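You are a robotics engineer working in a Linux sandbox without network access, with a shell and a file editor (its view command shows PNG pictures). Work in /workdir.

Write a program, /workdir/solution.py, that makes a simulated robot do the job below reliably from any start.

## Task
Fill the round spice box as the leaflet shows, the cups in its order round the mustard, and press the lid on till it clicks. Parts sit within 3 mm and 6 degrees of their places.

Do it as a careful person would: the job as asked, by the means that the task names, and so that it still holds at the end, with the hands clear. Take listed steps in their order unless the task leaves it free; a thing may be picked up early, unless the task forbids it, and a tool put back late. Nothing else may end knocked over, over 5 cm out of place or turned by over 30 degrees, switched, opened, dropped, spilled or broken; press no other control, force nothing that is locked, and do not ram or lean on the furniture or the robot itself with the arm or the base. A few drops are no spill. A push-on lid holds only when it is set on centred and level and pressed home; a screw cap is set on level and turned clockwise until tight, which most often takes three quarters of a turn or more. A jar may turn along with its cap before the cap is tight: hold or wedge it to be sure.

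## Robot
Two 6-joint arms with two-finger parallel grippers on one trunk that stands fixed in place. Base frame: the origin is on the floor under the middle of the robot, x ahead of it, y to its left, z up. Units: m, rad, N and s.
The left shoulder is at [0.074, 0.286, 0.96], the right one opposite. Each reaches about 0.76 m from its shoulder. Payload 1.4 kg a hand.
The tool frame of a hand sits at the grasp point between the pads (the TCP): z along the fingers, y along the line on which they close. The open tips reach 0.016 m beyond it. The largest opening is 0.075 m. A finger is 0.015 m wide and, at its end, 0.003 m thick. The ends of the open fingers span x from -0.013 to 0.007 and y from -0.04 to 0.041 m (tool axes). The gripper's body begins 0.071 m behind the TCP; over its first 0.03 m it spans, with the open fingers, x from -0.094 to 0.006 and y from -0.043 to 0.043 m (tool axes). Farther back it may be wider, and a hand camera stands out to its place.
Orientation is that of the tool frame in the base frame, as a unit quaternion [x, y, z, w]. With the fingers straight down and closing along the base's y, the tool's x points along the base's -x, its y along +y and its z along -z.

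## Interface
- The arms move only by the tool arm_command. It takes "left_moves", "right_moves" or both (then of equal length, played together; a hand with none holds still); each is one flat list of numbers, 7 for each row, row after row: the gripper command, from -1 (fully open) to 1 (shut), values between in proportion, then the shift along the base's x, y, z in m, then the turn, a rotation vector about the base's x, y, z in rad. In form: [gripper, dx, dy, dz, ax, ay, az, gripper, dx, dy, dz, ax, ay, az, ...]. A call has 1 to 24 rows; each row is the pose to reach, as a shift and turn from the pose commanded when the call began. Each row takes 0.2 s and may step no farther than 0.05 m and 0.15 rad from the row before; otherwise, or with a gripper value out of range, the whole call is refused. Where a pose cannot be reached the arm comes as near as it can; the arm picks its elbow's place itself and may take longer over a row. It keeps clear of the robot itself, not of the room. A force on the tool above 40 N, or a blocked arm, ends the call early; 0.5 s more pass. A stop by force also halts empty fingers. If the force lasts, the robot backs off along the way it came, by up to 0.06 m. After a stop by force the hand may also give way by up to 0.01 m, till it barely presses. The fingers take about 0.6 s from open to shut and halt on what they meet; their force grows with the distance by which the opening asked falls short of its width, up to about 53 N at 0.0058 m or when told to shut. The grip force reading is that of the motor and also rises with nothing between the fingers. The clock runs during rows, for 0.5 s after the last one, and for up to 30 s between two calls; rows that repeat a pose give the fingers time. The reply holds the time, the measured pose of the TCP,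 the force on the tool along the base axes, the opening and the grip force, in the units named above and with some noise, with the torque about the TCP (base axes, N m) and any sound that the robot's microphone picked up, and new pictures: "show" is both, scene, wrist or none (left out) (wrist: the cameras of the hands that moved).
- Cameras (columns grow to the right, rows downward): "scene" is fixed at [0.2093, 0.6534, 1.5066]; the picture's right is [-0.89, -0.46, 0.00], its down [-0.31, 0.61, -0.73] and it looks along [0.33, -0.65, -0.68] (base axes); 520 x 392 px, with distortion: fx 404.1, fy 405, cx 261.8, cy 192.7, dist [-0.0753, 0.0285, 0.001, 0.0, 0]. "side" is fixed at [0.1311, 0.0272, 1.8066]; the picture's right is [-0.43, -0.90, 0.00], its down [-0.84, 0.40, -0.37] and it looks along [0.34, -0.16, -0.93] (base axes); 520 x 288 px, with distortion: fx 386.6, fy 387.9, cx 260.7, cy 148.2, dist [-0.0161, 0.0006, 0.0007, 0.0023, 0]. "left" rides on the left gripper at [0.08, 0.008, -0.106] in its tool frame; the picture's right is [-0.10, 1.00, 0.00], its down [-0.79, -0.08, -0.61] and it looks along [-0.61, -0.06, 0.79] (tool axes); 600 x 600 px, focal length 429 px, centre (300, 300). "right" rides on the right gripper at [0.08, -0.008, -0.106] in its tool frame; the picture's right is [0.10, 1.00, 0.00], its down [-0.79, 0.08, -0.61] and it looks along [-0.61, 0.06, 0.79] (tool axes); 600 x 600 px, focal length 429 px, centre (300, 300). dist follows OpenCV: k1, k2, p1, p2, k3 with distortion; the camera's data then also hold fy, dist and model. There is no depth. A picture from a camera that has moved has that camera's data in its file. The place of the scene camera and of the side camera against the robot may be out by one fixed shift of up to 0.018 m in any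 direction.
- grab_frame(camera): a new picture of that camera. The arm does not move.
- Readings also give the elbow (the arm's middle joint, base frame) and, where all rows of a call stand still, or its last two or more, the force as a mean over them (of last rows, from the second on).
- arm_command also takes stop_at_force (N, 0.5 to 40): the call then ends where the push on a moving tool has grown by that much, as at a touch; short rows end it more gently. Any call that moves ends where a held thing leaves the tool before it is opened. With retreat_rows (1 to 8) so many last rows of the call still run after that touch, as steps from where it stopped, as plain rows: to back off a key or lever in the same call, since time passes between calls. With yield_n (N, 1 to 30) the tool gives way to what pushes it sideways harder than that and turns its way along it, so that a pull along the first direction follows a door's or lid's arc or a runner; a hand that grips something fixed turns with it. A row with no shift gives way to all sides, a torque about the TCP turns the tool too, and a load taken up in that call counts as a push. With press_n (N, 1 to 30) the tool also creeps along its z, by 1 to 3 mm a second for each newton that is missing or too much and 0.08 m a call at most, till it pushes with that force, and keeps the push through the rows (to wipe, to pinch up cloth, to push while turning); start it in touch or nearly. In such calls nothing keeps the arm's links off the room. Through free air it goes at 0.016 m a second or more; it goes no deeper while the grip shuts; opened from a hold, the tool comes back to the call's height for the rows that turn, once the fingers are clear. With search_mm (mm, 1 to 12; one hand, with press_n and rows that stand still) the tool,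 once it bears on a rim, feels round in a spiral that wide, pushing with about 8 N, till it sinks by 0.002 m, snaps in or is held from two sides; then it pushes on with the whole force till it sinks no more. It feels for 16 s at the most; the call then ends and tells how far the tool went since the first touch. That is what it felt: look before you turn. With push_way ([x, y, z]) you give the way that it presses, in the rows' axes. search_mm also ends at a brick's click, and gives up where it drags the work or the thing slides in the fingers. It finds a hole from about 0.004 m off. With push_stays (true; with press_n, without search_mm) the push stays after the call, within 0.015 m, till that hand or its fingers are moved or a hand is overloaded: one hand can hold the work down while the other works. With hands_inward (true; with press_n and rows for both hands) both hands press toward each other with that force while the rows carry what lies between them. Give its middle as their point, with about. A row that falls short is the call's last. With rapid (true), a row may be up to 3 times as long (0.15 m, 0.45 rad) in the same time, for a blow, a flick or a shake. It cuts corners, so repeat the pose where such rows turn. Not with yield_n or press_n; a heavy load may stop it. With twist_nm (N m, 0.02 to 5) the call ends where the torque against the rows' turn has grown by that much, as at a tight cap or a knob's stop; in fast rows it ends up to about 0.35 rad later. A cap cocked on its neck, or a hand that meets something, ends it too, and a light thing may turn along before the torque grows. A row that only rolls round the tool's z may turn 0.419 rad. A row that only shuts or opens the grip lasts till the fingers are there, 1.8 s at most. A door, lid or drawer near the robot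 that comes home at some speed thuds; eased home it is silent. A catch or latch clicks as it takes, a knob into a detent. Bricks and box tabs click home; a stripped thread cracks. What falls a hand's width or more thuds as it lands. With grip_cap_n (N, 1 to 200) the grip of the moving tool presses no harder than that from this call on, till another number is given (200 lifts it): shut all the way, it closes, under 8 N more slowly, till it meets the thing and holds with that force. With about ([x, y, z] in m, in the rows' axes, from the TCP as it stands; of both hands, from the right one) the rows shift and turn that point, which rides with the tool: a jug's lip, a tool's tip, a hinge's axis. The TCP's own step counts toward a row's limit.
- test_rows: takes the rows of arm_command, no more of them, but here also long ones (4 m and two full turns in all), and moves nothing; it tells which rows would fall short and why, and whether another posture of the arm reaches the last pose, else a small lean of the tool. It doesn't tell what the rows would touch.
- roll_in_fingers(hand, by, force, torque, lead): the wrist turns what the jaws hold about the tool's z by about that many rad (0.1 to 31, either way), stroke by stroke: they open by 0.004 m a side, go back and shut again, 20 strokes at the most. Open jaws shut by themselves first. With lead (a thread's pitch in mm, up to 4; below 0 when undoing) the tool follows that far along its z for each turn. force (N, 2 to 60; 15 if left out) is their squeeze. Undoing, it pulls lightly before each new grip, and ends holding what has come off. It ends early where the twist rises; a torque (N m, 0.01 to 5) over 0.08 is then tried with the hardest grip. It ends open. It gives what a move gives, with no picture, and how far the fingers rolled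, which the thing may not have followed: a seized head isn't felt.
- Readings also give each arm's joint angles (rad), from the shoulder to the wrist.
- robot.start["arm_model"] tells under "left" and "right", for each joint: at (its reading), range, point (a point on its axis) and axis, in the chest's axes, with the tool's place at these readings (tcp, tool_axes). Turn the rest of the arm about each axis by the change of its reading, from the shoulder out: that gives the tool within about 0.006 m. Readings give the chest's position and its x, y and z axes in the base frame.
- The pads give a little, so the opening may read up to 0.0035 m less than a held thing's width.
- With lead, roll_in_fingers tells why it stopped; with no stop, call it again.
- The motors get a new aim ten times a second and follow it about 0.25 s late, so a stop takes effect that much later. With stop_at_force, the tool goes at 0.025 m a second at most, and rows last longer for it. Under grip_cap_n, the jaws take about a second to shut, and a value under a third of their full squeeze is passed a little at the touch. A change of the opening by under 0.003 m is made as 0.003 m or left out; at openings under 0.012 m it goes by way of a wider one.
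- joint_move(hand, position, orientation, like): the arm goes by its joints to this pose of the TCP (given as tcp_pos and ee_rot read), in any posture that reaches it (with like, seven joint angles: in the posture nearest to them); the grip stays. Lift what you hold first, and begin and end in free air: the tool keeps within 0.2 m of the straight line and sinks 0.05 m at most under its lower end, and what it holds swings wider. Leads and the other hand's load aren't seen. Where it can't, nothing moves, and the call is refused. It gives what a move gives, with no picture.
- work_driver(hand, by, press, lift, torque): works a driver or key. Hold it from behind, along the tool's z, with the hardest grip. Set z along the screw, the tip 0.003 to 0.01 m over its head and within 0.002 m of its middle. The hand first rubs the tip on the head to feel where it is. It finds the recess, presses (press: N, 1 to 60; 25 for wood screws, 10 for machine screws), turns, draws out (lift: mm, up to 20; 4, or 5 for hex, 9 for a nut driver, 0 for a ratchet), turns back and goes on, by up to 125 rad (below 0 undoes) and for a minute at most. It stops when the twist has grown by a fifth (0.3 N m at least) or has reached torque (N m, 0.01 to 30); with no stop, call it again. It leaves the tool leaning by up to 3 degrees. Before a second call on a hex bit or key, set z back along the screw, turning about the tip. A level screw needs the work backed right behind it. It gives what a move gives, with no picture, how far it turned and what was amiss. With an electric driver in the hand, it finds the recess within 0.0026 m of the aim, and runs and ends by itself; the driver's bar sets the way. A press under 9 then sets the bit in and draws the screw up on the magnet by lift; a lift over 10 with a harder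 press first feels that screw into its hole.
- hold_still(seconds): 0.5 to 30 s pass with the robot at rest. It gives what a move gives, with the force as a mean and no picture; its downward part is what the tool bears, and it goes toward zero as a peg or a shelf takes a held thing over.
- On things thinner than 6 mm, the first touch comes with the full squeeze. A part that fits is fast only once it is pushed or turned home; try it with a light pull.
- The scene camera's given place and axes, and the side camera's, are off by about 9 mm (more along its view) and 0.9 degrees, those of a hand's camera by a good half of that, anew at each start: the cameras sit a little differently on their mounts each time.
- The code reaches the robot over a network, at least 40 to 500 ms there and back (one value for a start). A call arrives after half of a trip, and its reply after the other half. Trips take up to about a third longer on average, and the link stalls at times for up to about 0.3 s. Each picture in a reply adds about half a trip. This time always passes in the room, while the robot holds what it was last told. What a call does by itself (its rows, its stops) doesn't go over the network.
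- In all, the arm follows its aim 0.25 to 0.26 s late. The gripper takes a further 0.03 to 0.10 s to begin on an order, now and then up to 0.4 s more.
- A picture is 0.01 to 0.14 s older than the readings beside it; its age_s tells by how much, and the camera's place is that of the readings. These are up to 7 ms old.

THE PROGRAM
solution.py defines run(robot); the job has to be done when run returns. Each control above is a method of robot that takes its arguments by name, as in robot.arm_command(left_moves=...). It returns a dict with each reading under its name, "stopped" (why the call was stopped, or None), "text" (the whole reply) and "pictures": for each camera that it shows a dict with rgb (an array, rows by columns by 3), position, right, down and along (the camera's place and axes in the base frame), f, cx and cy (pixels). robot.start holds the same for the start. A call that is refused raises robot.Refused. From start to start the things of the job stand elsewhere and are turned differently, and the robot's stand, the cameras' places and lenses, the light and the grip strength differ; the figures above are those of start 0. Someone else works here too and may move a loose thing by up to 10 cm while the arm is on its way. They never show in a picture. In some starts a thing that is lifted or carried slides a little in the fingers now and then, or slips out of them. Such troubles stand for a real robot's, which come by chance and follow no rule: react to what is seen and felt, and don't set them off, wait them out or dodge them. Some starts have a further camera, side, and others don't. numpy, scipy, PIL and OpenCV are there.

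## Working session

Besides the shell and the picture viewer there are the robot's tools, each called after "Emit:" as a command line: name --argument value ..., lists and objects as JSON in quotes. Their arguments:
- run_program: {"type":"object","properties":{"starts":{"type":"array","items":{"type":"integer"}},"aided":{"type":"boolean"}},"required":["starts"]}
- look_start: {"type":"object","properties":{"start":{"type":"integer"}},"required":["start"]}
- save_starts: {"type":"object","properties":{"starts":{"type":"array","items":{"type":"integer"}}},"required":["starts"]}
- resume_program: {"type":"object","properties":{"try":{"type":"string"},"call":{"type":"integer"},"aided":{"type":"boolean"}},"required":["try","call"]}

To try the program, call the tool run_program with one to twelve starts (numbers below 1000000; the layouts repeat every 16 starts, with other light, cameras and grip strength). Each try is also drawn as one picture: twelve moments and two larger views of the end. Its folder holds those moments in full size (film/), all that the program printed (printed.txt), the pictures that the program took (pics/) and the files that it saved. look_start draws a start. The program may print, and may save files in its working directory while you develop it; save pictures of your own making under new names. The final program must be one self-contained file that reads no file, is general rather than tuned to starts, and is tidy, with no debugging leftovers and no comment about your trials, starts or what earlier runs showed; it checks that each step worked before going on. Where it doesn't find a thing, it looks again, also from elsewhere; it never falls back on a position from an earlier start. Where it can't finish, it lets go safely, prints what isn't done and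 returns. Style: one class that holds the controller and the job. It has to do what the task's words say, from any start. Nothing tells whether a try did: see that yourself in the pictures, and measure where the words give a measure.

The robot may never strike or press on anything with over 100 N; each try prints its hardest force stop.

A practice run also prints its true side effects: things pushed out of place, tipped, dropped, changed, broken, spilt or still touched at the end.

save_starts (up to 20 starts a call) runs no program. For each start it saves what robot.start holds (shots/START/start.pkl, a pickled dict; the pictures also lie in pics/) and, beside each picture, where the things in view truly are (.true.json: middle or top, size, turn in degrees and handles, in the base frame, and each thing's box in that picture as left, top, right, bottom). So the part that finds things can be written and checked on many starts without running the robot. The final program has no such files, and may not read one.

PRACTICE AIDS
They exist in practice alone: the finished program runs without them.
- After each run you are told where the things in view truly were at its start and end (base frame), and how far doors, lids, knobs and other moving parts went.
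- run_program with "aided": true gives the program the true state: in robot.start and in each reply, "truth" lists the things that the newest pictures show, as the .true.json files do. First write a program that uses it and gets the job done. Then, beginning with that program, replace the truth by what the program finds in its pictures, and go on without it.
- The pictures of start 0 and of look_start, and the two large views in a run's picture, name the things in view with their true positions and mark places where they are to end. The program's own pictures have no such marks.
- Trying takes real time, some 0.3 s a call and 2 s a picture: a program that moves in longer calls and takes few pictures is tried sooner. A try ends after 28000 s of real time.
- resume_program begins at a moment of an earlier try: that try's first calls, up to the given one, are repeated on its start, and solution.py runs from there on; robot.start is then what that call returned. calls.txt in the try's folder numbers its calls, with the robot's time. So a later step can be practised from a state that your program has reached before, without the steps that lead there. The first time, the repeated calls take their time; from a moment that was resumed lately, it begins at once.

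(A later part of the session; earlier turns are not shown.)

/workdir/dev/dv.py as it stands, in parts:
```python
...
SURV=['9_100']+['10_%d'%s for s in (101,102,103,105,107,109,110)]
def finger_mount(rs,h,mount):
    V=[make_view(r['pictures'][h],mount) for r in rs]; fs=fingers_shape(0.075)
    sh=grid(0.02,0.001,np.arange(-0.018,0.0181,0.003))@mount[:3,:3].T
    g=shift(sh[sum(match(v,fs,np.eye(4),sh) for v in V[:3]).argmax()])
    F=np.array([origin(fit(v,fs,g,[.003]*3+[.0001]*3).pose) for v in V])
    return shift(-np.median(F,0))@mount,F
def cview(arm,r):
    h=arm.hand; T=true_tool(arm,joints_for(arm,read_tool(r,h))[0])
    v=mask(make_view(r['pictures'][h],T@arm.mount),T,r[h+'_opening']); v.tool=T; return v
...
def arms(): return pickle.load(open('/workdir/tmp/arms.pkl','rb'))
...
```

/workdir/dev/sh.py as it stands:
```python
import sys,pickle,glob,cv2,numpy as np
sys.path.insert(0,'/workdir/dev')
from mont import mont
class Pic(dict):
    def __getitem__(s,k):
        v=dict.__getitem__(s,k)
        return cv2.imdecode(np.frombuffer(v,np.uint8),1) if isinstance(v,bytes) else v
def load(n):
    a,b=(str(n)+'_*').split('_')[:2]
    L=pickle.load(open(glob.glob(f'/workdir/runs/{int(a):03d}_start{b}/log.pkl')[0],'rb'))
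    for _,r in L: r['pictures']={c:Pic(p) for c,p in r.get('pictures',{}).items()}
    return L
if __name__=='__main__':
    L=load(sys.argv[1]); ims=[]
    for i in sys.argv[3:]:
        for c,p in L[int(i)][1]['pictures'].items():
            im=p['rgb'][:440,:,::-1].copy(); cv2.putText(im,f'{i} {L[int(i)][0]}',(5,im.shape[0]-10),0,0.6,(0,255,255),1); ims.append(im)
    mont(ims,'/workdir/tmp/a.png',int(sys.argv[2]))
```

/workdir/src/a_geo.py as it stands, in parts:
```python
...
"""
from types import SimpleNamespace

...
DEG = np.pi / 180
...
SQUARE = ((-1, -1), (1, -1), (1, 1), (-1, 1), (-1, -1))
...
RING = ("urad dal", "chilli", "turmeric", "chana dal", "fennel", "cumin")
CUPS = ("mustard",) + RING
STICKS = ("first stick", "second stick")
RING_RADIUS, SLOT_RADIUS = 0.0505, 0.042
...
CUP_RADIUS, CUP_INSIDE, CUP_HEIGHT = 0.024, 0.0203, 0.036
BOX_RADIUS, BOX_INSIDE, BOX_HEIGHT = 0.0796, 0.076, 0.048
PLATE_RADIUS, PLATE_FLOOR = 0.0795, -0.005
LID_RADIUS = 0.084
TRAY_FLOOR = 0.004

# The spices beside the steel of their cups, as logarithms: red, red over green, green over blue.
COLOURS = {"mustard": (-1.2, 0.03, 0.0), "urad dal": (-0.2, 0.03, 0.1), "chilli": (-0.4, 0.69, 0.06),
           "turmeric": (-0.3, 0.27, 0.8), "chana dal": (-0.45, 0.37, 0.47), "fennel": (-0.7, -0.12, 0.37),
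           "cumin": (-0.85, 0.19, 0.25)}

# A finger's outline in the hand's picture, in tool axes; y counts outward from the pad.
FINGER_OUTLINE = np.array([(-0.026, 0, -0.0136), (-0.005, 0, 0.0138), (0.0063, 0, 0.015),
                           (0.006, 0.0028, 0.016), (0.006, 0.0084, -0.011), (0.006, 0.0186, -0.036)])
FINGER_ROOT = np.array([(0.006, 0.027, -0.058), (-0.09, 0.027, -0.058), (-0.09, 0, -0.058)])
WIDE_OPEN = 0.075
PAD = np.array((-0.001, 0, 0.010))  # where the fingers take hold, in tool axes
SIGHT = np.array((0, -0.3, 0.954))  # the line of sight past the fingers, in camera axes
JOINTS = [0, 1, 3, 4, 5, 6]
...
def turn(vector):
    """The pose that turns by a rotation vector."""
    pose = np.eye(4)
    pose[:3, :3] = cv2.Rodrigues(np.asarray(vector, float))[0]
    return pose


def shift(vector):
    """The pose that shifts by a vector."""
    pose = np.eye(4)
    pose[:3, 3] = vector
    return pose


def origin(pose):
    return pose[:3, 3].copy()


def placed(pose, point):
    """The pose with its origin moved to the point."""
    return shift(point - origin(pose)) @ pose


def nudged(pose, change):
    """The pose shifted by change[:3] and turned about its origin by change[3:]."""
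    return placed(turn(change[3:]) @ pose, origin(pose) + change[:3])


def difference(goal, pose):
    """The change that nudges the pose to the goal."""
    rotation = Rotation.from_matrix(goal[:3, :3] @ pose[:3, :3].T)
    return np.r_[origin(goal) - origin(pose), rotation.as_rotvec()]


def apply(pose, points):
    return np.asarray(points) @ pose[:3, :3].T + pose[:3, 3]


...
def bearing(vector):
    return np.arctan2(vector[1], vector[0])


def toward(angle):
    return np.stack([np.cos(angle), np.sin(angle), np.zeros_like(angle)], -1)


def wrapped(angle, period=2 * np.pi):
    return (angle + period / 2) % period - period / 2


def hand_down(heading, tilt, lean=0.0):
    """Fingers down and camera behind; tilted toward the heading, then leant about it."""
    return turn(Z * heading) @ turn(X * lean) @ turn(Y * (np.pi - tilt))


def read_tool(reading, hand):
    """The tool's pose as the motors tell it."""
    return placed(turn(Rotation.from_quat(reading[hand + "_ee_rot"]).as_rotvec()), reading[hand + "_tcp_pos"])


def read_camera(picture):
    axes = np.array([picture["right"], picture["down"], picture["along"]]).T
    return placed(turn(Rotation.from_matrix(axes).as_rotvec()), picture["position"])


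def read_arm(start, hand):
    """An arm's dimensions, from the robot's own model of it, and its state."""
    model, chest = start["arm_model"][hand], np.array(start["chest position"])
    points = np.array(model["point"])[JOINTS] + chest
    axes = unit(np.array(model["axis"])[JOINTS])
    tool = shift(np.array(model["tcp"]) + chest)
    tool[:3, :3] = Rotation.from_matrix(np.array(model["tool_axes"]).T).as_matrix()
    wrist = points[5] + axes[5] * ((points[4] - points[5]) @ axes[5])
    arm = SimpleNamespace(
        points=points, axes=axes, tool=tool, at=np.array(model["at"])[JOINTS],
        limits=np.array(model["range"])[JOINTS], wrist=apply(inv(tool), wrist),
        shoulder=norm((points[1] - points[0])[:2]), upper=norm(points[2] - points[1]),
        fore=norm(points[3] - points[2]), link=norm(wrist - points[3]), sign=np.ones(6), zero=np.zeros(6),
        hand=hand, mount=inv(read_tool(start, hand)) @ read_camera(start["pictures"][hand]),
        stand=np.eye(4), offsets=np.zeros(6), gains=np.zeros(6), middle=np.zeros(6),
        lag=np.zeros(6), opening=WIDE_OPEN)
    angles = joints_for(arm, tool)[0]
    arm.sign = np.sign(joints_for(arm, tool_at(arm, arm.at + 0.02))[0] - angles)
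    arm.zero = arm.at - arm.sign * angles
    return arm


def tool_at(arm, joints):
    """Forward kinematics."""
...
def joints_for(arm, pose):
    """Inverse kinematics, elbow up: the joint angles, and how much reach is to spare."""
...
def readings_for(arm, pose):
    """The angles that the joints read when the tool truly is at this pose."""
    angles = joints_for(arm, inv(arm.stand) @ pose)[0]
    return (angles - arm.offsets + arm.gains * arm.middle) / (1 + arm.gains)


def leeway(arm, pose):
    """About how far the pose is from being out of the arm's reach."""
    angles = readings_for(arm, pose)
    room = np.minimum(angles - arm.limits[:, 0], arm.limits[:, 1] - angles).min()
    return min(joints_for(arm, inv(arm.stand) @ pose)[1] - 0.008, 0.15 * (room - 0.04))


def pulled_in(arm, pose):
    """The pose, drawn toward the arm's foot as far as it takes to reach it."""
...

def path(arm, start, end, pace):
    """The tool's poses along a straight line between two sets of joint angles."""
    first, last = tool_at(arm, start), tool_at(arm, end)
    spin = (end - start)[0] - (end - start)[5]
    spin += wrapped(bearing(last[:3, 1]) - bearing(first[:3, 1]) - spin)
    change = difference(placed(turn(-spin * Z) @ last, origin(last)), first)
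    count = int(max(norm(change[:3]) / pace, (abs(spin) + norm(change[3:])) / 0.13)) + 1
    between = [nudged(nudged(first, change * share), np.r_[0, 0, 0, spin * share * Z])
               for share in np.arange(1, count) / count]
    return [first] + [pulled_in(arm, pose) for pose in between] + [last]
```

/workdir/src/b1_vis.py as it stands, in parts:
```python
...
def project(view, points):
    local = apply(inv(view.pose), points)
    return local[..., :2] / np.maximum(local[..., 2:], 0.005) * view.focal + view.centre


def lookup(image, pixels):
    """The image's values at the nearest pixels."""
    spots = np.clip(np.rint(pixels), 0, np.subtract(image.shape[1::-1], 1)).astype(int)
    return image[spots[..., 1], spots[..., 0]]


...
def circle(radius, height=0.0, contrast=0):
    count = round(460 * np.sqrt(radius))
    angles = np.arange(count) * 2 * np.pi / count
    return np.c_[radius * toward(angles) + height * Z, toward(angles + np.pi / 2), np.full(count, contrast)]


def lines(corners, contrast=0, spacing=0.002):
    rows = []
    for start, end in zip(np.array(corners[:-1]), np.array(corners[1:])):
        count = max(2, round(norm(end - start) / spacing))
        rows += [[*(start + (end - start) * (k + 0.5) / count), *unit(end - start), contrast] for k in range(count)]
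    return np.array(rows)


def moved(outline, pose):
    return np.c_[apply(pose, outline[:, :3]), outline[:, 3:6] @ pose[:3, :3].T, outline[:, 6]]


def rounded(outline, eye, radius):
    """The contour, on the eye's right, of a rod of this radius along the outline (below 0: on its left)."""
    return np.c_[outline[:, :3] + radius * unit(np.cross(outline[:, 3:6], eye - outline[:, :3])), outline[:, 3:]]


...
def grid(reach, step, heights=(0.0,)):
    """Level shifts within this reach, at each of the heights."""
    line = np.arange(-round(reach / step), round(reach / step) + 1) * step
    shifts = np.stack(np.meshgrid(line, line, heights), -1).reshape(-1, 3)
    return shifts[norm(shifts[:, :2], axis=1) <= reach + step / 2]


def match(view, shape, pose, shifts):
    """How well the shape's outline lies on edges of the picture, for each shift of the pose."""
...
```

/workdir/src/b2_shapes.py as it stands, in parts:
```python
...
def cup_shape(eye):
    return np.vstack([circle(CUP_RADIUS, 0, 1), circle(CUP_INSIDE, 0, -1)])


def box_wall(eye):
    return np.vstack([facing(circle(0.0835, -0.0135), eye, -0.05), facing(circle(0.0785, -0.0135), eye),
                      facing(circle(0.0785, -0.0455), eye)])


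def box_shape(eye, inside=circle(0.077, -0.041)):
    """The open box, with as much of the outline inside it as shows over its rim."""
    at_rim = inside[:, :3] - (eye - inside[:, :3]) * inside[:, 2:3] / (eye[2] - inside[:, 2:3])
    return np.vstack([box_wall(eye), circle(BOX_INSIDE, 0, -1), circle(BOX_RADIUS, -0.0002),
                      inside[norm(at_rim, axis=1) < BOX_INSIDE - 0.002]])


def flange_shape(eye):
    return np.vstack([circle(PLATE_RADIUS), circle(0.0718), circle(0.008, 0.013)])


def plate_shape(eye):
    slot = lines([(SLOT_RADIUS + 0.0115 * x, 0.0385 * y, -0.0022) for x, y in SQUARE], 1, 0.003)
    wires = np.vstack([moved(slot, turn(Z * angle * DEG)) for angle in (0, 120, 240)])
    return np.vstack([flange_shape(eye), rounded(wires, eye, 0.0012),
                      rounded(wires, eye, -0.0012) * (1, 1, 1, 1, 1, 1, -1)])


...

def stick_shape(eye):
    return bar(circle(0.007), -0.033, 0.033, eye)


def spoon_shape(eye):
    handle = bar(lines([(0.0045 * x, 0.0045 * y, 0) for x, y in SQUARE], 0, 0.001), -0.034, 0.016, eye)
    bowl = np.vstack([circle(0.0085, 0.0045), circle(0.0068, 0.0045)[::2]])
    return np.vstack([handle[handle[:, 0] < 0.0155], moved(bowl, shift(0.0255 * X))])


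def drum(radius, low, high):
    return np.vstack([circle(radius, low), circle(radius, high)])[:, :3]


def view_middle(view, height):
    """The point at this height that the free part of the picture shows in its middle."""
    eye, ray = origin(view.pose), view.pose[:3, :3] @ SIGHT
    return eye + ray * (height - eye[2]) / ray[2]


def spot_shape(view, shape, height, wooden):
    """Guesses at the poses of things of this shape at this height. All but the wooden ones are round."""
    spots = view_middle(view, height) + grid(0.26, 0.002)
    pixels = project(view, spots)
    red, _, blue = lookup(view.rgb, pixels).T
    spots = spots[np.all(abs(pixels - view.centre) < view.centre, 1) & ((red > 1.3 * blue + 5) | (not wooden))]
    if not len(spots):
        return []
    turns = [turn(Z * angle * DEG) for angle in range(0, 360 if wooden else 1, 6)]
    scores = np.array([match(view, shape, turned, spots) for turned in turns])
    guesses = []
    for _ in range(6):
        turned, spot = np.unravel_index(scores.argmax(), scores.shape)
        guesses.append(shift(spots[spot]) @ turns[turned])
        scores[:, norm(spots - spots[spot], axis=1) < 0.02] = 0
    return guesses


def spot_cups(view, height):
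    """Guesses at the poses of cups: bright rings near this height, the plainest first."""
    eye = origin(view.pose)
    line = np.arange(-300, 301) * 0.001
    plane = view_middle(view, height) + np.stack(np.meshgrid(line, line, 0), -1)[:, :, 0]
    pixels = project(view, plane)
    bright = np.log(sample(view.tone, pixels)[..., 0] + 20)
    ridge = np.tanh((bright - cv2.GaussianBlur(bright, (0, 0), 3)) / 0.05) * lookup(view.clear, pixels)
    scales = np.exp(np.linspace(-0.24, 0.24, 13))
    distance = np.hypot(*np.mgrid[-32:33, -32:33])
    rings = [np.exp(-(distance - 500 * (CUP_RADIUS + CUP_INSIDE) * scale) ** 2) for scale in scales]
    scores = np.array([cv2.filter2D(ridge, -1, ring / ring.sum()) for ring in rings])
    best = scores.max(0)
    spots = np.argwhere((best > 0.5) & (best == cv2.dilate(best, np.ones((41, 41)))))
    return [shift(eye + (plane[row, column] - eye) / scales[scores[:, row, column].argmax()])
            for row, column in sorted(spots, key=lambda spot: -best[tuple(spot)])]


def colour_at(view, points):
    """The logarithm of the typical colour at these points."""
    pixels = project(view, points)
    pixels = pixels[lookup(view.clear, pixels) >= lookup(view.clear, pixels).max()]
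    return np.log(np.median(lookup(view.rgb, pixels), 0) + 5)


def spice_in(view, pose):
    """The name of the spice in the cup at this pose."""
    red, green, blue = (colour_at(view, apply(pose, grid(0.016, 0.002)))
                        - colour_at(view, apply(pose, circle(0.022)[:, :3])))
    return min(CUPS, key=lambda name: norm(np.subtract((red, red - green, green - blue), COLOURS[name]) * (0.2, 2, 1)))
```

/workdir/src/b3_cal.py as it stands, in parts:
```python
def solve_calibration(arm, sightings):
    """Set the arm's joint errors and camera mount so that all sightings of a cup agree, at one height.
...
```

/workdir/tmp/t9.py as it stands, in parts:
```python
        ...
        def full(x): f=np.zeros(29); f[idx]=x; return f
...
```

```bash
cd /workdir && cat > tmp/t.py <<'E'
import sys; sys.path.insert(0,'/workdir/dev')
from dv import *
np.set_printoptions(precision=6)
L=load('10_101')
r=L[5][1]
print({k:v for k,v in r['pictures']['right'].items() if k!='rgb'})
np.set_printoptions(precision=2)
arm=read_arm(L[0][1],'right')
for t,r in L[2:14]:
    if 'right' in r['pictures']:
        m=np.array(r['right_joint angles'])[JOINTS]
        print(difference(inv(read_tool(r,'right'))@read_camera(r['pictures']['right']),arm.mount)*1000,difference(inv(tool_at(arm,m))@read_camera(r['pictures']['right']),arm.mount)*1000)
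L=load(7)
p=None
for t,r in L[:60]:
    if t.startswith(('over','near','grip')) : print(t,p['right_tcp_pos'],r['right_tcp_pos'],p['right_ee_rot'],r['right_ee_rot'],p['right_joint angles'],r['right_joint angles'])
    p=r
E
python3 tmp/t.py
```

```text
{'position': array([ 0.4358, -0.3278,  0.9679]), 'right': array([-0.9842, -0.0114, -0.1767]), 'down': array([-0.1125,  0.8107,  0.5745]), 'along': array([ 0.1367,  0.5853, -0.7991]), 'f': 428.8, 'cx': 300.0, 'cy': 300.0, 'age_s': 0.083}
[-0.1  -0.06 -0.08  1.67  1.32  1.15] [-0.18 -0.64 -0.04  0.09 -0.02  1.99]
[-0.05 -0.   -0.04  1.77  0.71  0.53] [ 0.   -0.17  0.48  1.44  1.25  0.39]
[ 0.19  0.3  -0.07  0.26 -1.48  1.42] [ 0.25  0.23 -0.07  1.35 -2.94  0.09]
[ 0.44  0.87 -0.06 -0.35 -3.14  0.42] [ 0.1   0.85 -0.23  1.69 -0.63 -0.91]
[ 0.44  0.51 -0.5   1.59 -0.42 -1.05] [ 0.26  0.58 -0.39  0.25  0.1  -0.22]
[-0.02  0.4   0.18  0.87 -0.24  1.89] [-0.05  0.01  0.14  0.74 -0.39  0.66]
[ 0.26 -0.05 -0.07  1.53 -0.24  1.31] [ 0.67 -0.05 -0.33  0.13  0.88  1.27]
[-0.27 -0.17  0.11  0.18  1.41 -0.21] [-0.54 -0.11  0.15  0.06 -0.08  1.52]
[-0.95  0.02 -0.38  1.99  1.28  0.37] [-1.24 -0.12  0.35  3.77  0.06  1.08]
[ 0.11 -0.07 -0.03  2.58 -0.44  0.18] [-0.16 -0.5   0.1   1.71  0.22  0.57]
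[ 0.28  0.33  0.02  0.68 -0.68  0.33] [ 0.03  0.06  0.74  1.58  1.04 -0.18]
[ 0.34  0.34 -0.27  1.43 -0.36  0.25] [ 0.49 -0.08 -0.46  0.66 -1.58  1.55]
over mustard cup [0.4745, -0.2848, 0.8274] [0.4744, -0.2856, 0.827] [-0.015, 0.987, 0.001, 0.163] [-0.014, 0.987, 0.002, 0.162] [0.038, 0.541, 0.0, 1.752, 0.522, 1.576, 0.007] [0.035, 0.541, 0.0, 1.752, 0.522, 1.574, 0.007]
near mustard cup [0.493, -0.28, 0.8043] [0.4928, -0.2799, 0.804] [-0.013, 0.985, 0.003, 0.169] [-0.013, 0.985, 0.003, 0.169] [0.047, 0.635, 0.0, 1.703, 0.463, 1.576, 0.019] [0.047, 0.635, 0.0, 1.703, 0.463, 1.576, 0.019]
grip mustard cup [0.4909, -0.2802, 0.7813] [0.4913, -0.2789, 0.7816] [-0.012, 0.986, 0.004, 0.167] [-0.013, 0.986, 0.004, 0.167] [0.045, 0.681, 0.0, 1.731, 0.396, 1.574, 0.019] [0.047, 0.681, 0.0, 1.73, 0.396, 1.574, 0.019]
over urad dal cup [0.5614, -0.1865, 0.8316] [0.5616, -0.1866, 0.8324] [-0.103, 0.98, 0.019, 0.168] [-0.102, 0.98, 0.018, 0.168] [0.222, 0.909, 0.0, 1.096, 0.798, 1.573, 0.012] [0.222, 0.909, 0.0, 1.094, 0.799, 1.574, 0.014]
near urad dal cup [0.5782, -0.1814, 0.8032] [0.5782, -0.1813, 0.8031] [-0.103, 0.98, 0.018, 0.167] [-0.103, 0.98, 0.018, 0.167] [0.225, 1.033, 0.0, 0.981, 0.792, 1.574, 0.016] [0.225, 1.033, 0.0, 0.981, 0.791, 1.576, 0.016]
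grip urad dal cup [0.5747, -0.1822, 0.7772] [0.5741, -0.1808, 0.7767] [-0.101, 0.981, 0.018, 0.166] [-0.101, 0.981, 0.017, 0.165] [0.225, 1.051, 0.0, 1.052, 0.703, 1.576, 0.019] [0.229, 1.051, 0.0, 1.052, 0.703, 1.578, 0.021]
```

```bash
cd /workdir && cat > tmp/t.py <<'E'
import sys; sys.path.insert(0,'/workdir/dev')
from dv import *
import copy
for key in ('10_101','10_103','10_109','10_110'):
    L=load(key); h='right'
    arm=read_arm(L[0][1],h); m0=arm.mount; rs=[r for t,r in L if t in('sweep','cal') and h in r['pictures']]
    D=np.mean([difference(inv(read_tool(r,h))@read_camera(r['pictures'][h]),m0) for r in rs],0); m1=nudged(m0,D)
    arm.mount=finger_mount(rs,h,placed(arm.mount,np.array([.08,-.008,-.106])))[0]; S=[]
    for r in rs:
        v=cview(arm,r)
        q=[joints_for(arm,read_tool(r,h))[0],joints_for(arm,read_camera(r['pictures'][h])@inv(m1))[0],np.array(r['right_joint angles'])[JOINTS]]; q.append(np.mean(q,0))
        for g in spot_cups(v,0.78):
            f=fit(v,cup_shape,g,[.01,.01,.01,.05,.05,.001])
            if f.support>0.5 and f.seen>0.8: S.append((spice_in(v,f.pose),q,origin(inv(v.pose)@f.pose)))
    print(key,[round(solve_calibration(copy.deepcopy(arm),[(n,q[k],p) for n,q,p in S])[1]*1000,2) for k in range(4)])
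E
python3 tmp/t.py
```

```text
10_101 [np.float64(0.59), np.float64(0.51), np.float64(0.61), np.float64(0.56)]
10_103 [np.float64(0.53), np.float64(0.42), np.float64(0.52), np.float64(0.49)]
10_109 [np.float64(0.62), np.float64(0.54), np.float64(0.47), np.float64(0.55)]
10_110 [np.float64(0.52), np.float64(0.62), np.float64(0.61), np.float64(0.58)]
```

```bash
cd /workdir && cat > tmp/t.py <<'E'
import sys; sys.path.insert(0,'/workdir/dev')
from dv import *
A=arms()
for key in SURV:
    L=load(key); arm=A[key]; W=[];S=[];K=[]
    for t,r in L:
        if 'right' not in r['pictures'] or t not in('cal','spoon'): continue
        v=cview(arm,r)
        for th in r['truth']:
            c=np.array(th['centre'])
            if not lookup(v.clear,project(v,c)): continue
            if th['name'].endswith('cup'):
                f=fit(v,cup_shape,shift(c+.018*Z),[.01,.01,.01,.05,.05,.001],grid(.005,.001))
                if f.support>.6: W.append(colour_at(v,apply(f.pose,circle(.022)[:,:3])))
            elif th['name'].startswith(('little','cinn')) and t=='spoon':
                (S if th['name'][0]=='l' else K).append(colour_at(v,c+np.outer(np.linspace(-.015,.015,9),toward(th['yaw']*DEG))))
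    w=np.median(W,0); ch=lambda a:-np.diff(a,axis=-1)
    print(key,ch(w),'spoon',ch(np.array(S)-w).ravel(),'stick',ch(np.array(K)-w).ravel())
q=arm.at+np.random.default_rng(0).normal(size=(6,6))*.25
print([(difference(tool_at(arm,joints_for(arm,tool_at(arm,a))[0]),tool_at(arm,a))*1000).round(2) for a in q])
E
python3 tmp/t.py
```

```text
9_100 [0.01 0.08] spoon [0.13 0.29 0.11 0.27] stick [0.37 0.15 0.39 0.15 0.34 0.16 0.37 0.13]
10_101 [0.03 0.08] spoon [0.15 0.35 0.1  0.27] stick [0.36 0.15 0.37 0.16 0.34 0.13]
10_102 [-0.    0.07] spoon [0.09 0.06 0.08 0.03] stick [0.35 0.13 0.36 0.13 0.35 0.15 0.37 0.15]
10_103 [0.08 0.1 ] spoon [0.13 0.34 0.07 0.27] stick [0.36 0.18 0.36 0.16 0.35 0.15 0.31 0.16]
10_105 [0.02 0.04] spoon [0.11 0.24 0.11 0.27] stick [0.36 0.14 0.37 0.16 0.38 0.14 0.34 0.15]
10_107 [0.01 0.05] spoon [-0.15 -0.3   0.11  0.29] stick [-0.11 -0.34 -0.07 -0.27  0.4   0.17]
10_109 [0.   0.15] spoon [0.13 0.29 0.11 0.26] stick [0.41 0.14 0.37 0.16 0.36 0.13]
10_110 [0.   0.09] spoon [0.1  0.25 0.12 0.3 ] stick [0.4  0.2  0.36 0.15 0.36 0.12]
[array([-0.01, -0.  , -0.01, -0.01,  0.03, -0.  ]), array([0.  , 0.02, 0.  , 0.05, 0.02, 0.  ]), array([ 0.02,  0.01,  0.  ,  0.06, -0.07,  0.02]), array([-0.02, -0.  , -0.01, -0.07,  0.07,  0.03]), array([ 0.  ,  0.02,  0.  ,  0.07, -0.  ,  0.01]), array([-0.  , -0.  ,  0.  , -0.01, -0.  ,  0.  ])]
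```

```bash
cd /workdir && python3 - <<'E'
import re
s=open('src/a_geo.py').read()
s=s.replace("from types import SimpleNamespace","from itertools import product\nfrom types import SimpleNamespace")
i=s.index('def path(')
s=s[:i]+'''def path(arm, first, last, pace):
    """The tool's poses along a straight line, turning the way round that the wrist can go."""
    joints = readings_for(arm, last) - readings_for(arm, first)
    spin = joints[0] - joints[5]
    spin += wrapped(bearing(last[:3, 1]) - bearing(first[:3, 1]) - spin)
    change = difference(placed(turn(-spin * Z) @ last, origin(last)), first)
    count = int(max(norm(change[:3]) / pace, (abs(spin) + norm(change[3:])) / 0.115)) + 1
    return [pulled_in(arm, nudged(nudged(first, change * share), np.r_[0, 0, 0, spin * share * Z]))
            for share in np.arange(1, count + 1) / count]
'''
s=s.replace("lag=np.zeros(6), opening=WIDE_OPEN)","lag=np.zeros(6), opening=WIDE_OPEN, steel=np.zeros(3), load=None)")
s=s.replace("TRAY_FLOOR = 0.004\n","TRAY_FLOOR = 0.004\nWORKTOP = 0.75  # a usual table's height, which serves until the table is measured\n")
s=s.replace('''"cumin": (-0.85, 0.19, 0.25)}
''','''"cumin": (-0.85, 0.19, 0.25)}
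BRASS, CINNAMON = (0.11, 0.28), (0.37, 0.15)
''')
s=s.replace("WIDE_OPEN = 0.075\n","WIDE_OPEN = 0.075\nCAMERAS = {\"left\": (0.08, 0.008, -0.106), \"right\": (0.08, -0.008, -0.106)}\n")
open('src/a_geo.py','w').write(s)

s=open('src/b2_shapes.py').read()
a=s.index('def box_shape'); b=s.index('def flange_shape')
s=s[:a]+'''def box_shape(eye, cups=()):
    """The open box, with as much of the cups at these poses as shows over its rim."""
    inside = np.vstack([moved(cup_shape(eye), pose) for pose in cups] + [np.zeros((0, 7))])
    at_rim = inside[:, :3] - (eye - inside[:, :3]) * inside[:, 2:3] / (eye[2] - inside[:, 2:3])
    return np.vstack([box_wall(eye), circle(BOX_INSIDE, 0, -1), circle(BOX_RADIUS, -0.0002),
                      inside[norm(at_rim, axis=1) < BOX_INSIDE - 0.001]])


'''+s[b:]
a=s.index('def flange_shape'); b=s.index('def plate_shape')
s=s[:a]+s[b:]
s=s.replace("np.vstack([flange_shape(eye), rounded(wires, eye, 0.0012),","np.vstack([circle(PLATE_RADIUS), circle(0.0718), circle(0.008, 0.013), rounded(wires, eye, 0.0012),")
a=s.index('def stick_shape'); b=s.index('def view_middle')
s=s[:a]+'''def stick_shape(eye):
    return bar(circle(0.0069), -0.033, 0.033, eye)


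def spoon_shape(eye):
    handle = bar(lines([(0.0038 * x, 0.0045 * y, 0) for x, y in SQUARE], 0, 0.001), -0.034, 0.017, eye)
    bowl = np.vstack([circle(0.0092, 0.0044), circle(0.0076, 0.0044)[::2]])
    return np.vstack([handle[handle[:, 0] < 0.0165], moved(bowl, shift(0.0252 * X))])


def posts(outline, radius):
    return np.c_[outline[:, :3], np.full(len(outline), radius)]


def kind_of(shape, **figures):
    """What the job has to know about a kind of part, in the part's own axes.

    Finding it: shape; colour and period (the turn after which it looks the same) unless it is round;
    support (the least that a true fit has). Its bulk: posts (x, y, top, radius) down to bottom.
    Holding it: hold (the height of the fingers' ends), width, force and openings (the last one to let go);
    headings and offsets of the hand on it, leans while taking it, spins that leave it the same.
    Setting it down: heights over its place at which it is lined up.
    """
    usual = dict(colour=None, period=1, support=0.55, headings=(0,), offsets=(0,), leans=(0,), spins=(0,))
    return SimpleNamespace(shape=shape, **{**usual, **figures})


BOX = kind_of(box_shape, posts=posts(circle(0.079), 0.003), bottom=-BOX_HEIGHT)
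CUP = kind_of(cup_shape, support=0.5, posts=np.array([(0, 0, 0, CUP_RADIUS)]), bottom=-CUP_HEIGHT,
              hold=-0.012, width=0.048, force=20, openings=(0.07, 0.06, 0.0515), offsets=(-0.003, 0, 0.003),
              spins=np.arange(0, 360, 7.5), heights=(0.048, 0.039, 0.029, 0.011, 0.0005))
PLATE = kind_of(plate_shape, colour=BRASS, period=120, support=0.45, bottom=-0.0085,
                posts=np.r_[posts(circle(0.0755), 0.004), [(0, 0, PLATE_FLOOR, 0.075), (0, 0, 0.013, 0.01)]],
                hold=0.0005, width=0.02, force=35, openings=(0.034,), headings=range(0, 360, 10),
                heights=(0.018, 0.009, 0.0))
SPOON = kind_of(spoon_shape, colour=BRASS, period=360, support=0.65, bottom=-0.004,
                posts=np.r_[posts(lines([(-0.032, 0, 0.004), (0.02, 0, 0.004)]), 0.0045), [(0.025, 0, 0.0045, 0.009)]],
                hold=-0.002, width=0.009, force=12, openings=(0.026, 0.02, 0.0135), headings=(0, 180),
                offsets=(-0.006,), leans=range(-30, 31, 5), heights=(0.018, 0.007, 0.0005))
STICK = kind_of(stick_shape, colour=CINNAMON, period=180, support=0.7, bottom=-0.0065,
                posts=posts(lines([(-0.03, 0, 0.007), (0.03, 0, 0.007)]), 0.007),
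                hold=-0.0025, width=0.013, force=12, openings=(0.03, 0.024, 0.0175), spins=(0, 180),
                leans=range(-30, 31, 5), heights=(0.018, 0.007, 0.0005))
LID = kind_of(lid_shape, posts=np.array([(0, 0, 0.037, LID_RADIUS), (0, 0, 0.058, 0.013)]), bottom=0.0,
              hold=0.0425, width=0.026, force=45, openings=(0.05, 0.04), spins=range(0, 360, 10),
              heights=(0.036, 0.019, 0.012))
KINDS = {"box": BOX, **dict.fromkeys(CUPS, CUP), "plate": PLATE, "spoon": SPOON,
         **dict.fromkeys(STICKS, STICK), "lid": LID}

# Each part's place: spoon and sticks in the plate's axes, all else in those of the box.
SLOTS = {"spoon": 0, STICKS[0]: 120, STICKS[1]: 240}
PLACES = {"mustard": shift(-0.008 * Z),
          **{name: shift(RING_RADIUS * toward(-60 * DEG * (k + 1)) - 0.008 * Z) for k, name in enumerate(RING)},
          "plate": shift(0.0025 * Z),
          **{name: turn(Z * angle * DEG) @ shift((SLOT_RADIUS, 0, PLATE_FLOOR - KINDS[name].bottom))
             @ turn(Z * 90 * DEG) for name, angle in SLOTS.items()},
          "lid": shift(-0.0135 * Z)}


'''+s[b:]
a=s.index('def spot_shape'); b=s.index('def spot_cups')
s=s[:a]+'''def spot_shape(view, kind, height):
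    """Guesses at the poses of things of this kind at this height."""
    spots = view_middle(view, height) + grid(0.26, 0.0014 if kind.colour else 0.002)
    spots = spots[np.all(abs(project(view, spots) - view.centre) < view.centre, 1)]
    if kind.colour:
        pixels = project(view, spots)
        colours = -np.diff(np.log(lookup(cv2.blur(view.rgb, (5, 5)), pixels) + 5) - view.steel)
        spots = spots[np.argsort(norm(colours - kind.colour, axis=1) - lookup(view.clear, pixels))[:2000]]
    turns = [turn(Z * angle * DEG) for angle in range(0, kind.period, 4)]
    scores = np.array([match(view, kind.shape, placed(turned, spots[0]), spots - spots[0]) for turned in turns])
    guesses = []
    for _ in range(6):
        turned, spot = np.unravel_index(scores.argmax(), scores.shape)
        guesses.append(placed(turns[turned], spots[spot]))
        scores[:, norm(spots - spots[spot], axis=1) < 0.012] = 0
    return guesses


'''+s[b:]
s=s.replace("scores = np.array([match(view, kind.shape, placed(turned, spots[0]), spots - spots[0]) for turned in turns])","scores = np.array([match(view, kind.shape, placed(turned, middle), spots - middle) for turned in turns])")
s=s.replace("    spots = view_middle(view, height) + grid(0.26, 0.0014","    middle = view_middle(view, height)\n    spots = middle + grid(0.26, 0.0014")
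s=s.replace('''def spice_in(view, pose):
    """The name of the spice in the cup at this pose."""
    red, green, blue = (colour_at(view, apply(pose, grid(0.016, 0.002)))
                        - colour_at(view, apply(pose, circle(0.022)[:, :3])))
''','''def rim_colour(view, pose):
    return colour_at(view, apply(pose, circle(0.022)[:, :3]))


def spice_in(view, pose):
    """The name of the spice in the cup at this pose."""
    red, green, blue = colour_at(view, apply(pose, grid(0.016, 0.002))) - rim_colour(view, pose)
''')
s+='''

def posts_at(kind, pose):
    return np.c_[apply(pose, kind.posts[:, :3]), kind.posts[:, 3]]


def bulk(kind, pose):
    """Points that enclose a part."""
    tops = (kind.posts[:, None, :3] + kind.posts[:, None, 3:] * toward(np.arange(24) * 15 * DEG)).reshape(-1, 3)
    return apply(pose, np.r_[tops, tops * (1, 1, 0) + kind.bottom * Z])


def overlap(kind, first, second):
    """Whether two things of a kind would stand in each other's way at these poses."""
    one, other = posts_at(kind, first), posts_at(kind, second)
    return np.any(norm(one[:, None, :2] - other[:, :2], axis=-1) < other[:, 3])


def spot(view, kind, heights, expected=()):
    """The poses of all things of a kind that the view shows near these heights, the plainest first."""
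    guesses = list(expected)
    for height in heights:
        guesses += spot_cups(view, height) if kind is CUP else spot_shape(view, kind, height)
    doubt = (0.01, 0.01, 0.006, 0.02, 0.02, 0.1)
    shifts = grid(0.003, 0.001, (-0.004, 0, 0.004))
    poses = []
    for found in sorted((fit(view, kind.shape, guess, doubt, shifts) for guess in guesses), key=lambda f: -f.support):
        if found.support > kind.support and found.seen > 0.75 and not any(overlap(kind, found.pose, p) for p in poses):
            poses.append(found.pose)
    return poses
'''
open('src/b2_shapes.py','w').write(s)
E
cat > src/b4_plan.py <<'E'


def hand_points(opening):
    """Points on the fingers, the camera and the gripper's body, in tool axes."""
    z = np.array([0.016, 0.0138, 0.01, 0.006, 0.001, -0.006, -0.016, -0.035])[:, None, None]
    x = 0.0065 - np.linspace(0, 1, 4)[:, None] * np.where(z > 0.015, 0.002, 0.0115 + 0.766 * (0.0138 - z))
    y = opening / 2 + np.arange(2) * (0.0028 + 0.207 * (0.016 - z))
    finger = np.stack(np.broadcast_arrays(x, y, z), -1).reshape(-1, 3)
    half = np.r_[finger, [(0.1, 0.025, -0.085), (-0.094, 0.05, -0.06)]]
    return np.r_[half, half * (1, -1, 1)]


def clearance(points, obstacles):
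    """How near the points come to a table of posts."""
    apart = points[:, None] - obstacles[:, :3]
    return np.maximum(np.hypot(apart[..., 0], apart[..., 1]) - obstacles[:, 3], apart[..., 2]).min()


def best_stance(arm, kind, pose, grasp, obstacles, leans, openings):
    """The best way to have the hand round a part at this pose: its merit, the part's spin, lean and opening."""
    floor = (*origin(pose) + kind.bottom * Z, 1.0)
    obstacles = np.r_[obstacles[norm(obstacles[:, :2] - pose[:2, 3], axis=1) < obstacles[:, 3] + 0.07], [floor]]
    hands = [(opening, hand_points(opening)) for opening in openings]
    stances = []
    for spin, lean in product(kind.spins, leans):
        tool = pose @ turn(Z * spin * DEG) @ turn(X * lean * DEG) @ grasp
        strain = max(0.006 - leeway(arm, tool), 0) + 0.0002 * readings_for(arm, tool)[5] ** 2 + 0.00002 * abs(lean)
        for opening, points in hands:
            room = min(clearance(apply(tool, points), obstacles), 0.003) if strain < 0.02 else -1
            stances.append((room + 0.1 * opening - strain, turn(Z * spin * DEG), turn(X * lean * DEG), opening))
    return max(stances, key=lambda stance: stance[0])


def plan_transfer(arm, kind, source, place, obstacles):
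    """How to hold a part so that the arm reaches, and the fingers have room, at its source and its place."""
    plans = []
    for heading, offset, tilt in product(kind.headings, kind.offsets, range(5, 36, 5)):
        hand = hand_down(heading * DEG, tilt * DEG) @ shift(-PAD)
        grasp = shift((offset, 0, kind.hold - apply(hand, FINGER_OUTLINE)[:, 2].min())) @ hand
        taking, spin, lean, opening = best_stance(arm, kind, source, grasp, obstacles, kind.leans, kind.openings)
        setting, last_spin, _, _ = best_stance(arm, kind, place, grasp, obstacles, (0,), kind.openings[-1:])
        plans.append(SimpleNamespace(merit=taking + setting - 0.00001 * tilt - 0.05 * abs(offset), opening=opening,
                                     take=spin @ lean @ grasp, held=inv(last_spin @ grasp)))
    return max(plans, key=lambda plan: plan.merit)
E
cat > tmp/t.py <<'E'
import sys; sys.path.insert(0,'/workdir/dev')
from dv import *
import json,time
def desc(arm,T,op,obs):
    h=wrapped(bearing(T[:3,1])-np.pi/2-bearing(origin(T)-arm.points[0]))/DEG
    return '%4d l%3d c%4.1f'%(h,leeway(arm,T)*1000,min(9,clearance(apply(T,hand_points(op)),obs)*1000))
for s in map(int,sys.argv[2:]):
    st=pickle.load(open(f'shots/{s}/start.pkl','rb')); T={}
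    for f in glob.glob(f'shots/{s}/pics/*.true.json'):
        t=json.load(open(f)); t=t if isinstance(t,list) else t['things']
        k=[a for a in t if a['name']=='cinnamon stick']
        if len(k)==2: T[STICKS[0]],T[STICKS[1]]=k
        for a in t: T[a['name']]=a
    g=lambda n:[t for k,t in T.items() if k.startswith(n)][0]
    P={n:shift(g(n)['centre']+.018*Z) for n in CUPS}
    for n in STICKS: P[n]=shift(T[n]['centre'])@turn(Z*T[n]['yaw']*DEG)
    P['spoon']=shift(g('little')['centre'])@turn(Z*g('little')['yaw']*DEG)
    P['plate']=shift(g('inner')['centre']-.002*Z)@turn(Z*(g('inner')['yaw']-90)*DEG); P['lid']=shift(g('spice box lid')['centre']-.029*Z)
    R,Lf=read_arm(st,'right'),read_arm(st,'left')
    b=np.array([.415,g('round')['centre'][1],.788]); box=shift(b)@turn(Z*(np.pi+float(sys.argv[1])*bearing(b-R.points[0]))); P['box']=box
    print(s,b)
    for n in PLACES:
        arm=Lf if n in('plate','lid') else R; k=KINDS[n]; t0=time.time()
        obs=np.vstack([posts_at(KINDS[m],p) for m,p in P.items() if m!=n]); pl=(P['plate'] if n in SLOTS else box)@PLACES[n]
        p=plan_transfer(arm,k,P[n],pl,obs)
        print('  %-12s tilt %2d op %.3f'%(n,round(np.arccos(-p.held[2,2])/DEG),p.opening),desc(arm,P[n]@p.take,p.opening,obs),'|',desc(arm,pl@inv(p.held),k.openings[-1],obs),'%.1fs'%(time.time()-t0)); P[n]=pl
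E
python3 tmp/t.py 0 14 8; python3 tmp/t.py 1 14
```

```text
14 [0.41 0.09 0.79]
  mustard      tilt 15 op 0.070    0 l 94 c 9.0 |   -2 l 17 c 9.0 0.6s
  urad dal     tilt 25 op 0.070    0 l 26 c 9.0 |   52 l 16 c 3.3 0.6s
  chilli       tilt 30 op 0.070    3 l124 c 9.0 |  -11 l 32 c 3.1 0.5s
  turmeric     tilt 35 op 0.070   -2 l125 c 9.0 |  -59 l 10 c 3.7 0.5s
  chana dal    tilt 15 op 0.070    3 l155 c 9.0 |   70 l 14 c 2.1 0.6s
  fennel       tilt  5 op 0.070   -2 l 66 c 9.0 |   -1 l 22 c 2.1 0.7s
  cumin        tilt 20 op 0.070   -3 l123 c 9.0 |  -52 l 54 c 1.8 0.6s
  plate        tilt  5 op 0.034  -13 l136 c 9.0 |   20 l 87 c 9.0 0.2s
  spoon        tilt 20 op 0.026   85 l  6 c 9.0 |   38 l 48 c 1.8 0.1s
  first stick  tilt 15 op 0.030   74 l  6 c 9.0 |  -13 l 24 c 3.9 0.1s
  second stick tilt 35 op 0.030   84 l 20 c 9.0 |  -79 l-35 c 3.7 0.1s
  lid          tilt 20 op 0.050   -4 l 26 c 9.0 |    0 l143 c 9.0 0.2s
8 [ 0.41 -0.1   0.79]
  mustard      tilt  5 op 0.070    1 l 62 c 9.0 |    0 l 93 c 9.0 0.7s
  urad dal     tilt 15 op 0.070   -3 l 26 c 9.0 |   76 l103 c 4.0 0.7s
  chilli       tilt 30 op 0.070    3 l154 c 9.0 |    4 l159 c 3.1 0.6s
  turmeric     tilt 30 op 0.070    2 l 95 c 9.0 |  -49 l126 c 3.0 0.6s
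  chana dal    tilt  5 op 0.070    3 l131 c 9.0 |   82 l 96 c 2.5 0.7s
  fennel       tilt  5 op 0.070   -1 l 36 c 9.0 |   19 l128 c 2.1 0.7s
  cumin        tilt 20 op 0.070    3 l150 c 9.0 |  -34 l139 c 1.8 0.7s
  plate        tilt 15 op 0.034   -9 l121 c 9.0 |    8 l  8 c 9.0 0.2s
  spoon        tilt  5 op 0.013  103 l 15 c 9.0 |   56 l113 c 2.0 0.1s
  first stick  tilt  5 op 0.030  -85 l 16 c 9.0 |    6 l 87 c 4.0 0.1s
  second stick tilt 15 op 0.030  -75 l  9 c 9.0 |  -62 l 84 c 3.9 0.1s
  lid          tilt 20 op 0.050   -4 l 38 c 9.0 |   -1 l 25 c 9.0 0.2s
14 [0.41 0.09 0.79]
  mustard      tilt 15 op 0.070    0 l 94 c 9.0 |    0 l 17 c 9.0 0.6s
  urad dal     tilt 25 op 0.070    0 l 26 c 9.0 |  -65 l 43 c 4.0 0.6s
  chilli       tilt 30 op 0.070    3 l124 c 9.0 |   33 l 41 c 3.1 0.5s
  turmeric     tilt 30 op 0.070   -2 l138 c 9.0 |  -22 l 25 c 3.0 0.4s
  chana dal    tilt 35 op 0.070    3 l 94 c 9.0 |  -63 l 12 c 0.0 0.5s
  fennel       tilt 20 op 0.070   -2 l131 c 9.0 |   57 l 40 c 2.1 0.6s
  cumin        tilt 20 op 0.070   -3 l123 c 9.0 |    0 l 92 c 1.8 0.5s
  plate        tilt  5 op 0.034  -43 l135 c 9.0 |   38 l 90 c 9.0 0.2s
  spoon        tilt 20 op 0.026   85 l  6 c 9.0 |   89 l 31 c 1.8 0.1s
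  first stick  tilt 20 op 0.030   74 l 11 c 9.0 |   34 l  6 c 3.8 0.1s
  second stick tilt 20 op 0.030   84 l 21 c 9.0 |  -34 l  6 c 3.8 0.0s
  lid          tilt 20 op 0.050   -4 l 26 c 9.0 |   -1 l143 c 9.0 0.2s
```

```bash
cd /workdir && sed -i 's/turn(Z\*(np.pi+float(sys.argv\[1\])\*bearing(b-R.points\[0\])))/turn(Z*(float(sys.argv[1])*DEG+bearing(b-R.points[0])))/' tmp/t.py && cp tmp/t.py dev/plantest.py && python3 tmp/t.py 170 14 3 2 | cut -c1-75; python3 tmp/t.py 170 0 1 4 5 6 7 8 9 10 11 12 13 15 | grep -E "l +-|l-|c-|c 0|tilt 35"
```

```text
14 [0.41 0.09 0.79]
  mustard      tilt 15 op 0.070    0 l 94 c 9.0 |   -2 l 17 c 9.0 0.6s
  urad dal     tilt 25 op 0.070    0 l 26 c 9.0 |  -75 l 23 c 4.0 0.6s
  chilli       tilt 30 op 0.070    3 l124 c 9.0 |   23 l 41 c 3.1 0.5s
  turmeric     tilt 30 op 0.070   -2 l138 c 9.0 |  -31 l 19 c 3.0 0.5s
  chana dal    tilt 30 op 0.070    3 l110 c 9.0 |  -65 l  8 c-0.3 0.6s
  fennel       tilt  5 op 0.070   -2 l 66 c 9.0 |   39 l  8 c 2.1 0.7s
  cumin        tilt 20 op 0.070   -3 l123 c 9.0 |  -11 l 90 c 1.8 0.6s
  plate        tilt  5 op 0.034  -33 l135 c 9.0 |   38 l 90 c 9.0 0.2s
  spoon        tilt 20 op 0.026   85 l  6 c 9.0 |   78 l 38 c 1.8 0.1s
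  first stick  tilt 20 op 0.030   74 l 11 c 9.0 |   24 l 16 c 3.8 0.1s
  second stick tilt 25 op 0.030   84 l 21 c 9.0 |  -43 l 11 c 3.8 0.1s
  lid          tilt 20 op 0.050   -4 l 26 c 9.0 |   -1 l143 c 9.0 0.2s
3 [0.41 0.06 0.79]
  mustard      tilt 10 op 0.070   -1 l 83 c 9.0 |   -2 l 21 c 9.0 0.6s
  urad dal     tilt 20 op 0.070   -3 l 21 c 9.0 |  -76 l 45 c 5.0 0.6s
  chilli       tilt 30 op 0.070    1 l144 c 9.0 |   23 l 68 c 3.1 0.5s
  turmeric     tilt 30 op 0.070   -3 l121 c 9.0 |  -31 l 46 c 3.0 0.5s
  chana dal    tilt 30 op 0.070    3 l101 c 9.0 |  -80 l 11 c 3.1 0.5s
  fennel       tilt  5 op 0.070   -3 l 65 c 9.0 |   39 l 35 c 2.1 0.6s
  cumin        tilt 20 op 0.070   -2 l124 c 9.0 |  -11 l116 c 1.8 0.5s
  plate        tilt  5 op 0.034  -40 l135 c 9.0 |   29 l 69 c 9.0 0.2s
  spoon        tilt 10 op 0.026   90 l  6 c 9.0 |   78 l 57 c 1.9 0.1s
  first stick  tilt 15 op 0.030   79 l 15 c 9.0 |   24 l 22 c 3.9 0.1s
  second stick tilt 15 op 0.030   89 l 20 c 9.0 |  -43 l  6 c 3.9 0.1s
  lid          tilt 15 op 0.050   -2 l 12 c 9.0 |    0 l103 c 9.0 0.2s
2 [0.41 0.   0.79]
  mustard      tilt  5 op 0.070   -2 l 66 c 9.0 |   -2 l 34 c 9.0 0.5s
  urad dal     tilt 15 op 0.070    2 l 12 c 9.0 |  -68 l 78 c 3.0 0.6s
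  chilli       tilt 30 op 0.070    0 l160 c 9.0 |   23 l103 c 3.1 0.6s
  turmeric     tilt 30 op 0.070    3 l108 c 9.0 |  -31 l 81 c 3.0 0.6s
  chana dal    tilt 30 op 0.070   -3 l 95 c 9.0 |  -87 l 34 c 3.1 0.6s
  fennel       tilt  5 op 0.070    2 l 59 c 9.0 |   40 l 69 c 2.1 0.7s
  cumin        tilt 20 op 0.070   -2 l129 c 9.0 |  -11 l151 c 1.8 0.6s
  plate        tilt  5 op 0.034  -36 l128 c 9.0 |   30 l 38 c 9.0 0.2s
  spoon        tilt 20 op 0.026  -85 l  6 c 9.0 | -102 l 27 c 1.8 0.1s
  first stick  tilt  5 op 0.030   85 l 16 c 9.0 |   24 l 17 c 4.0 0.1s
  second stick tilt  5 op 0.030  -85 l 16 c 9.0 |  -43 l  9 c 4.0 0.1s
  lid          tilt 20 op 0.050    1 l 24 c 9.0 |    0 l 94 c 9.0 0.2s
```

```bash
cd /workdir && sed -i 's/hold=-0.012, width=0.048/hold=-0.0135, width=0.048/; s/offsets=(-0.003, 0, 0.003)/offsets=(-0.0025, 0, 0.0025)/' src/b2_shapes.py && sed -i 's/- 0.00001 \* tilt - 0.05 \* abs(offset)/- 0.002 * (tilt \/ 30) ** 3 - 0.1 * abs(offset)/' src/b4_plan.py && python3 dev/plantest.py 188 14 2 8| cut -c1-75; python3 dev/plantest.py 188 0 1 3 4 5 6 7 9 10 11 12 13 15 | grep -E "l +-|l-|c-|c 0|tilt 3"
```

```text
14 [0.41 0.09 0.79]
  mustard      tilt 15 op 0.070    0 l 94 c 9.0 |    0 l 17 c 9.0 0.5s
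  urad dal     tilt 25 op 0.070    0 l 26 c 9.0 |  -57 l 58 c 4.0 0.5s
  chilli       tilt 25 op 0.070    3 l105 c 9.0 |   41 l 25 c 2.7 0.5s
  turmeric     tilt 25 op 0.070   -2 l152 c 9.0 |  -15 l 11 c 2.6 0.4s
  chana dal    tilt 35 op 0.070    3 l 95 c 9.0 |  -63 l  6 c 3.2 0.4s
  fennel       tilt 10 op 0.070   -2 l 90 c 9.0 |   66 l 12 c 1.9 0.6s
  cumin        tilt 20 op 0.070   -3 l124 c 9.0 |    8 l 90 c 1.4 0.5s
  plate        tilt  5 op 0.034  -43 l135 c 9.0 |   46 l 92 c 9.0 0.2s
  spoon        tilt 20 op 0.026   85 l  6 c 9.0 |   98 l 24 c 1.8 0.1s
  first stick  tilt 25 op 0.030   74 l 16 c 9.0 |   41 l 13 c 3.8 0.1s
  second stick tilt 20 op 0.030   84 l 21 c 9.0 |  -26 l 14 c 3.8 0.1s
  lid          tilt 20 op 0.050   -4 l 26 c 9.0 |   -3 l143 c 9.0 0.1s
2 [0.41 0.   0.79]
  mustard      tilt  5 op 0.070   -2 l 66 c 9.0 |    0 l 34 c 9.0 0.5s
  urad dal     tilt 15 op 0.070    2 l 13 c 9.0 |  -50 l 99 c 3.0 0.6s
  chilli       tilt 20 op 0.070    0 l116 c 9.0 |   47 l 64 c 1.9 0.5s
  turmeric     tilt 20 op 0.070    3 l139 c 9.0 |   -7 l 50 c 1.9 0.5s
  chana dal    tilt 20 op 0.070   -3 l125 c 9.0 |  -62 l 43 c 1.9 0.5s
  fennel       tilt  5 op 0.070    2 l 59 c 9.0 |   59 l 61 c 2.1 0.7s
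  cumin        tilt 20 op 0.070   -2 l129 c 9.0 |    9 l151 c 1.4 0.6s
  plate        tilt  5 op 0.034  -46 l129 c 9.0 |   38 l 40 c 9.0 0.2s
  spoon        tilt 20 op 0.026  -85 l  6 c 9.0 |  -82 l 82 c 1.8 0.1s
  first stick  tilt  5 op 0.030   85 l 16 c 9.0 |   41 l  9 c 4.0 0.1s
  second stick tilt  5 op 0.030  -85 l 16 c 9.0 |  -26 l 16 c 4.0 0.1s
  lid          tilt 20 op 0.050    1 l 24 c 9.0 |   -1 l 94 c 9.0 0.1s
8 [ 0.41 -0.1   0.79]
  mustard      tilt  5 op 0.070    1 l 62 c 9.0 |    0 l 94 c 9.0 0.6s
  urad dal     tilt 15 op 0.070   -3 l 26 c 8.4 |  -50 l147 c 3.0 0.6s
  chilli       tilt 20 op 0.070    3 l132 c 9.0 |   47 l123 c 1.9 0.6s
  turmeric     tilt 20 op 0.070    2 l125 c 9.0 |   -7 l109 c 1.9 0.5s
  chana dal    tilt 20 op 0.070    3 l129 c 9.0 |  -62 l102 c 1.9 0.5s
  fennel       tilt  5 op 0.070   -1 l 36 c 9.0 |   60 l117 c 2.1 0.6s
  cumin        tilt 20 op 0.070    3 l150 c 9.0 |    9 l129 c 1.4 0.5s
  plate        tilt 15 op 0.034  -29 l118 c 9.0 |   26 l  6 c 9.0 0.2s
  spoon        tilt 10 op 0.013  -76 l 10 c 9.0 |  -82 l 93 c 1.9 0.1s
  first stick  tilt  5 op 0.030  -85 l 16 c 9.0 |   42 l 68 c 4.0 0.1s
  second stick tilt 15 op 0.030  -75 l  9 c 9.0 |  -27 l113 c 3.9 0.1s
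  lid          tilt 20 op 0.050   -4 l 38 c 9.0 |   -4 l 25 c 9.0 0.1s
```

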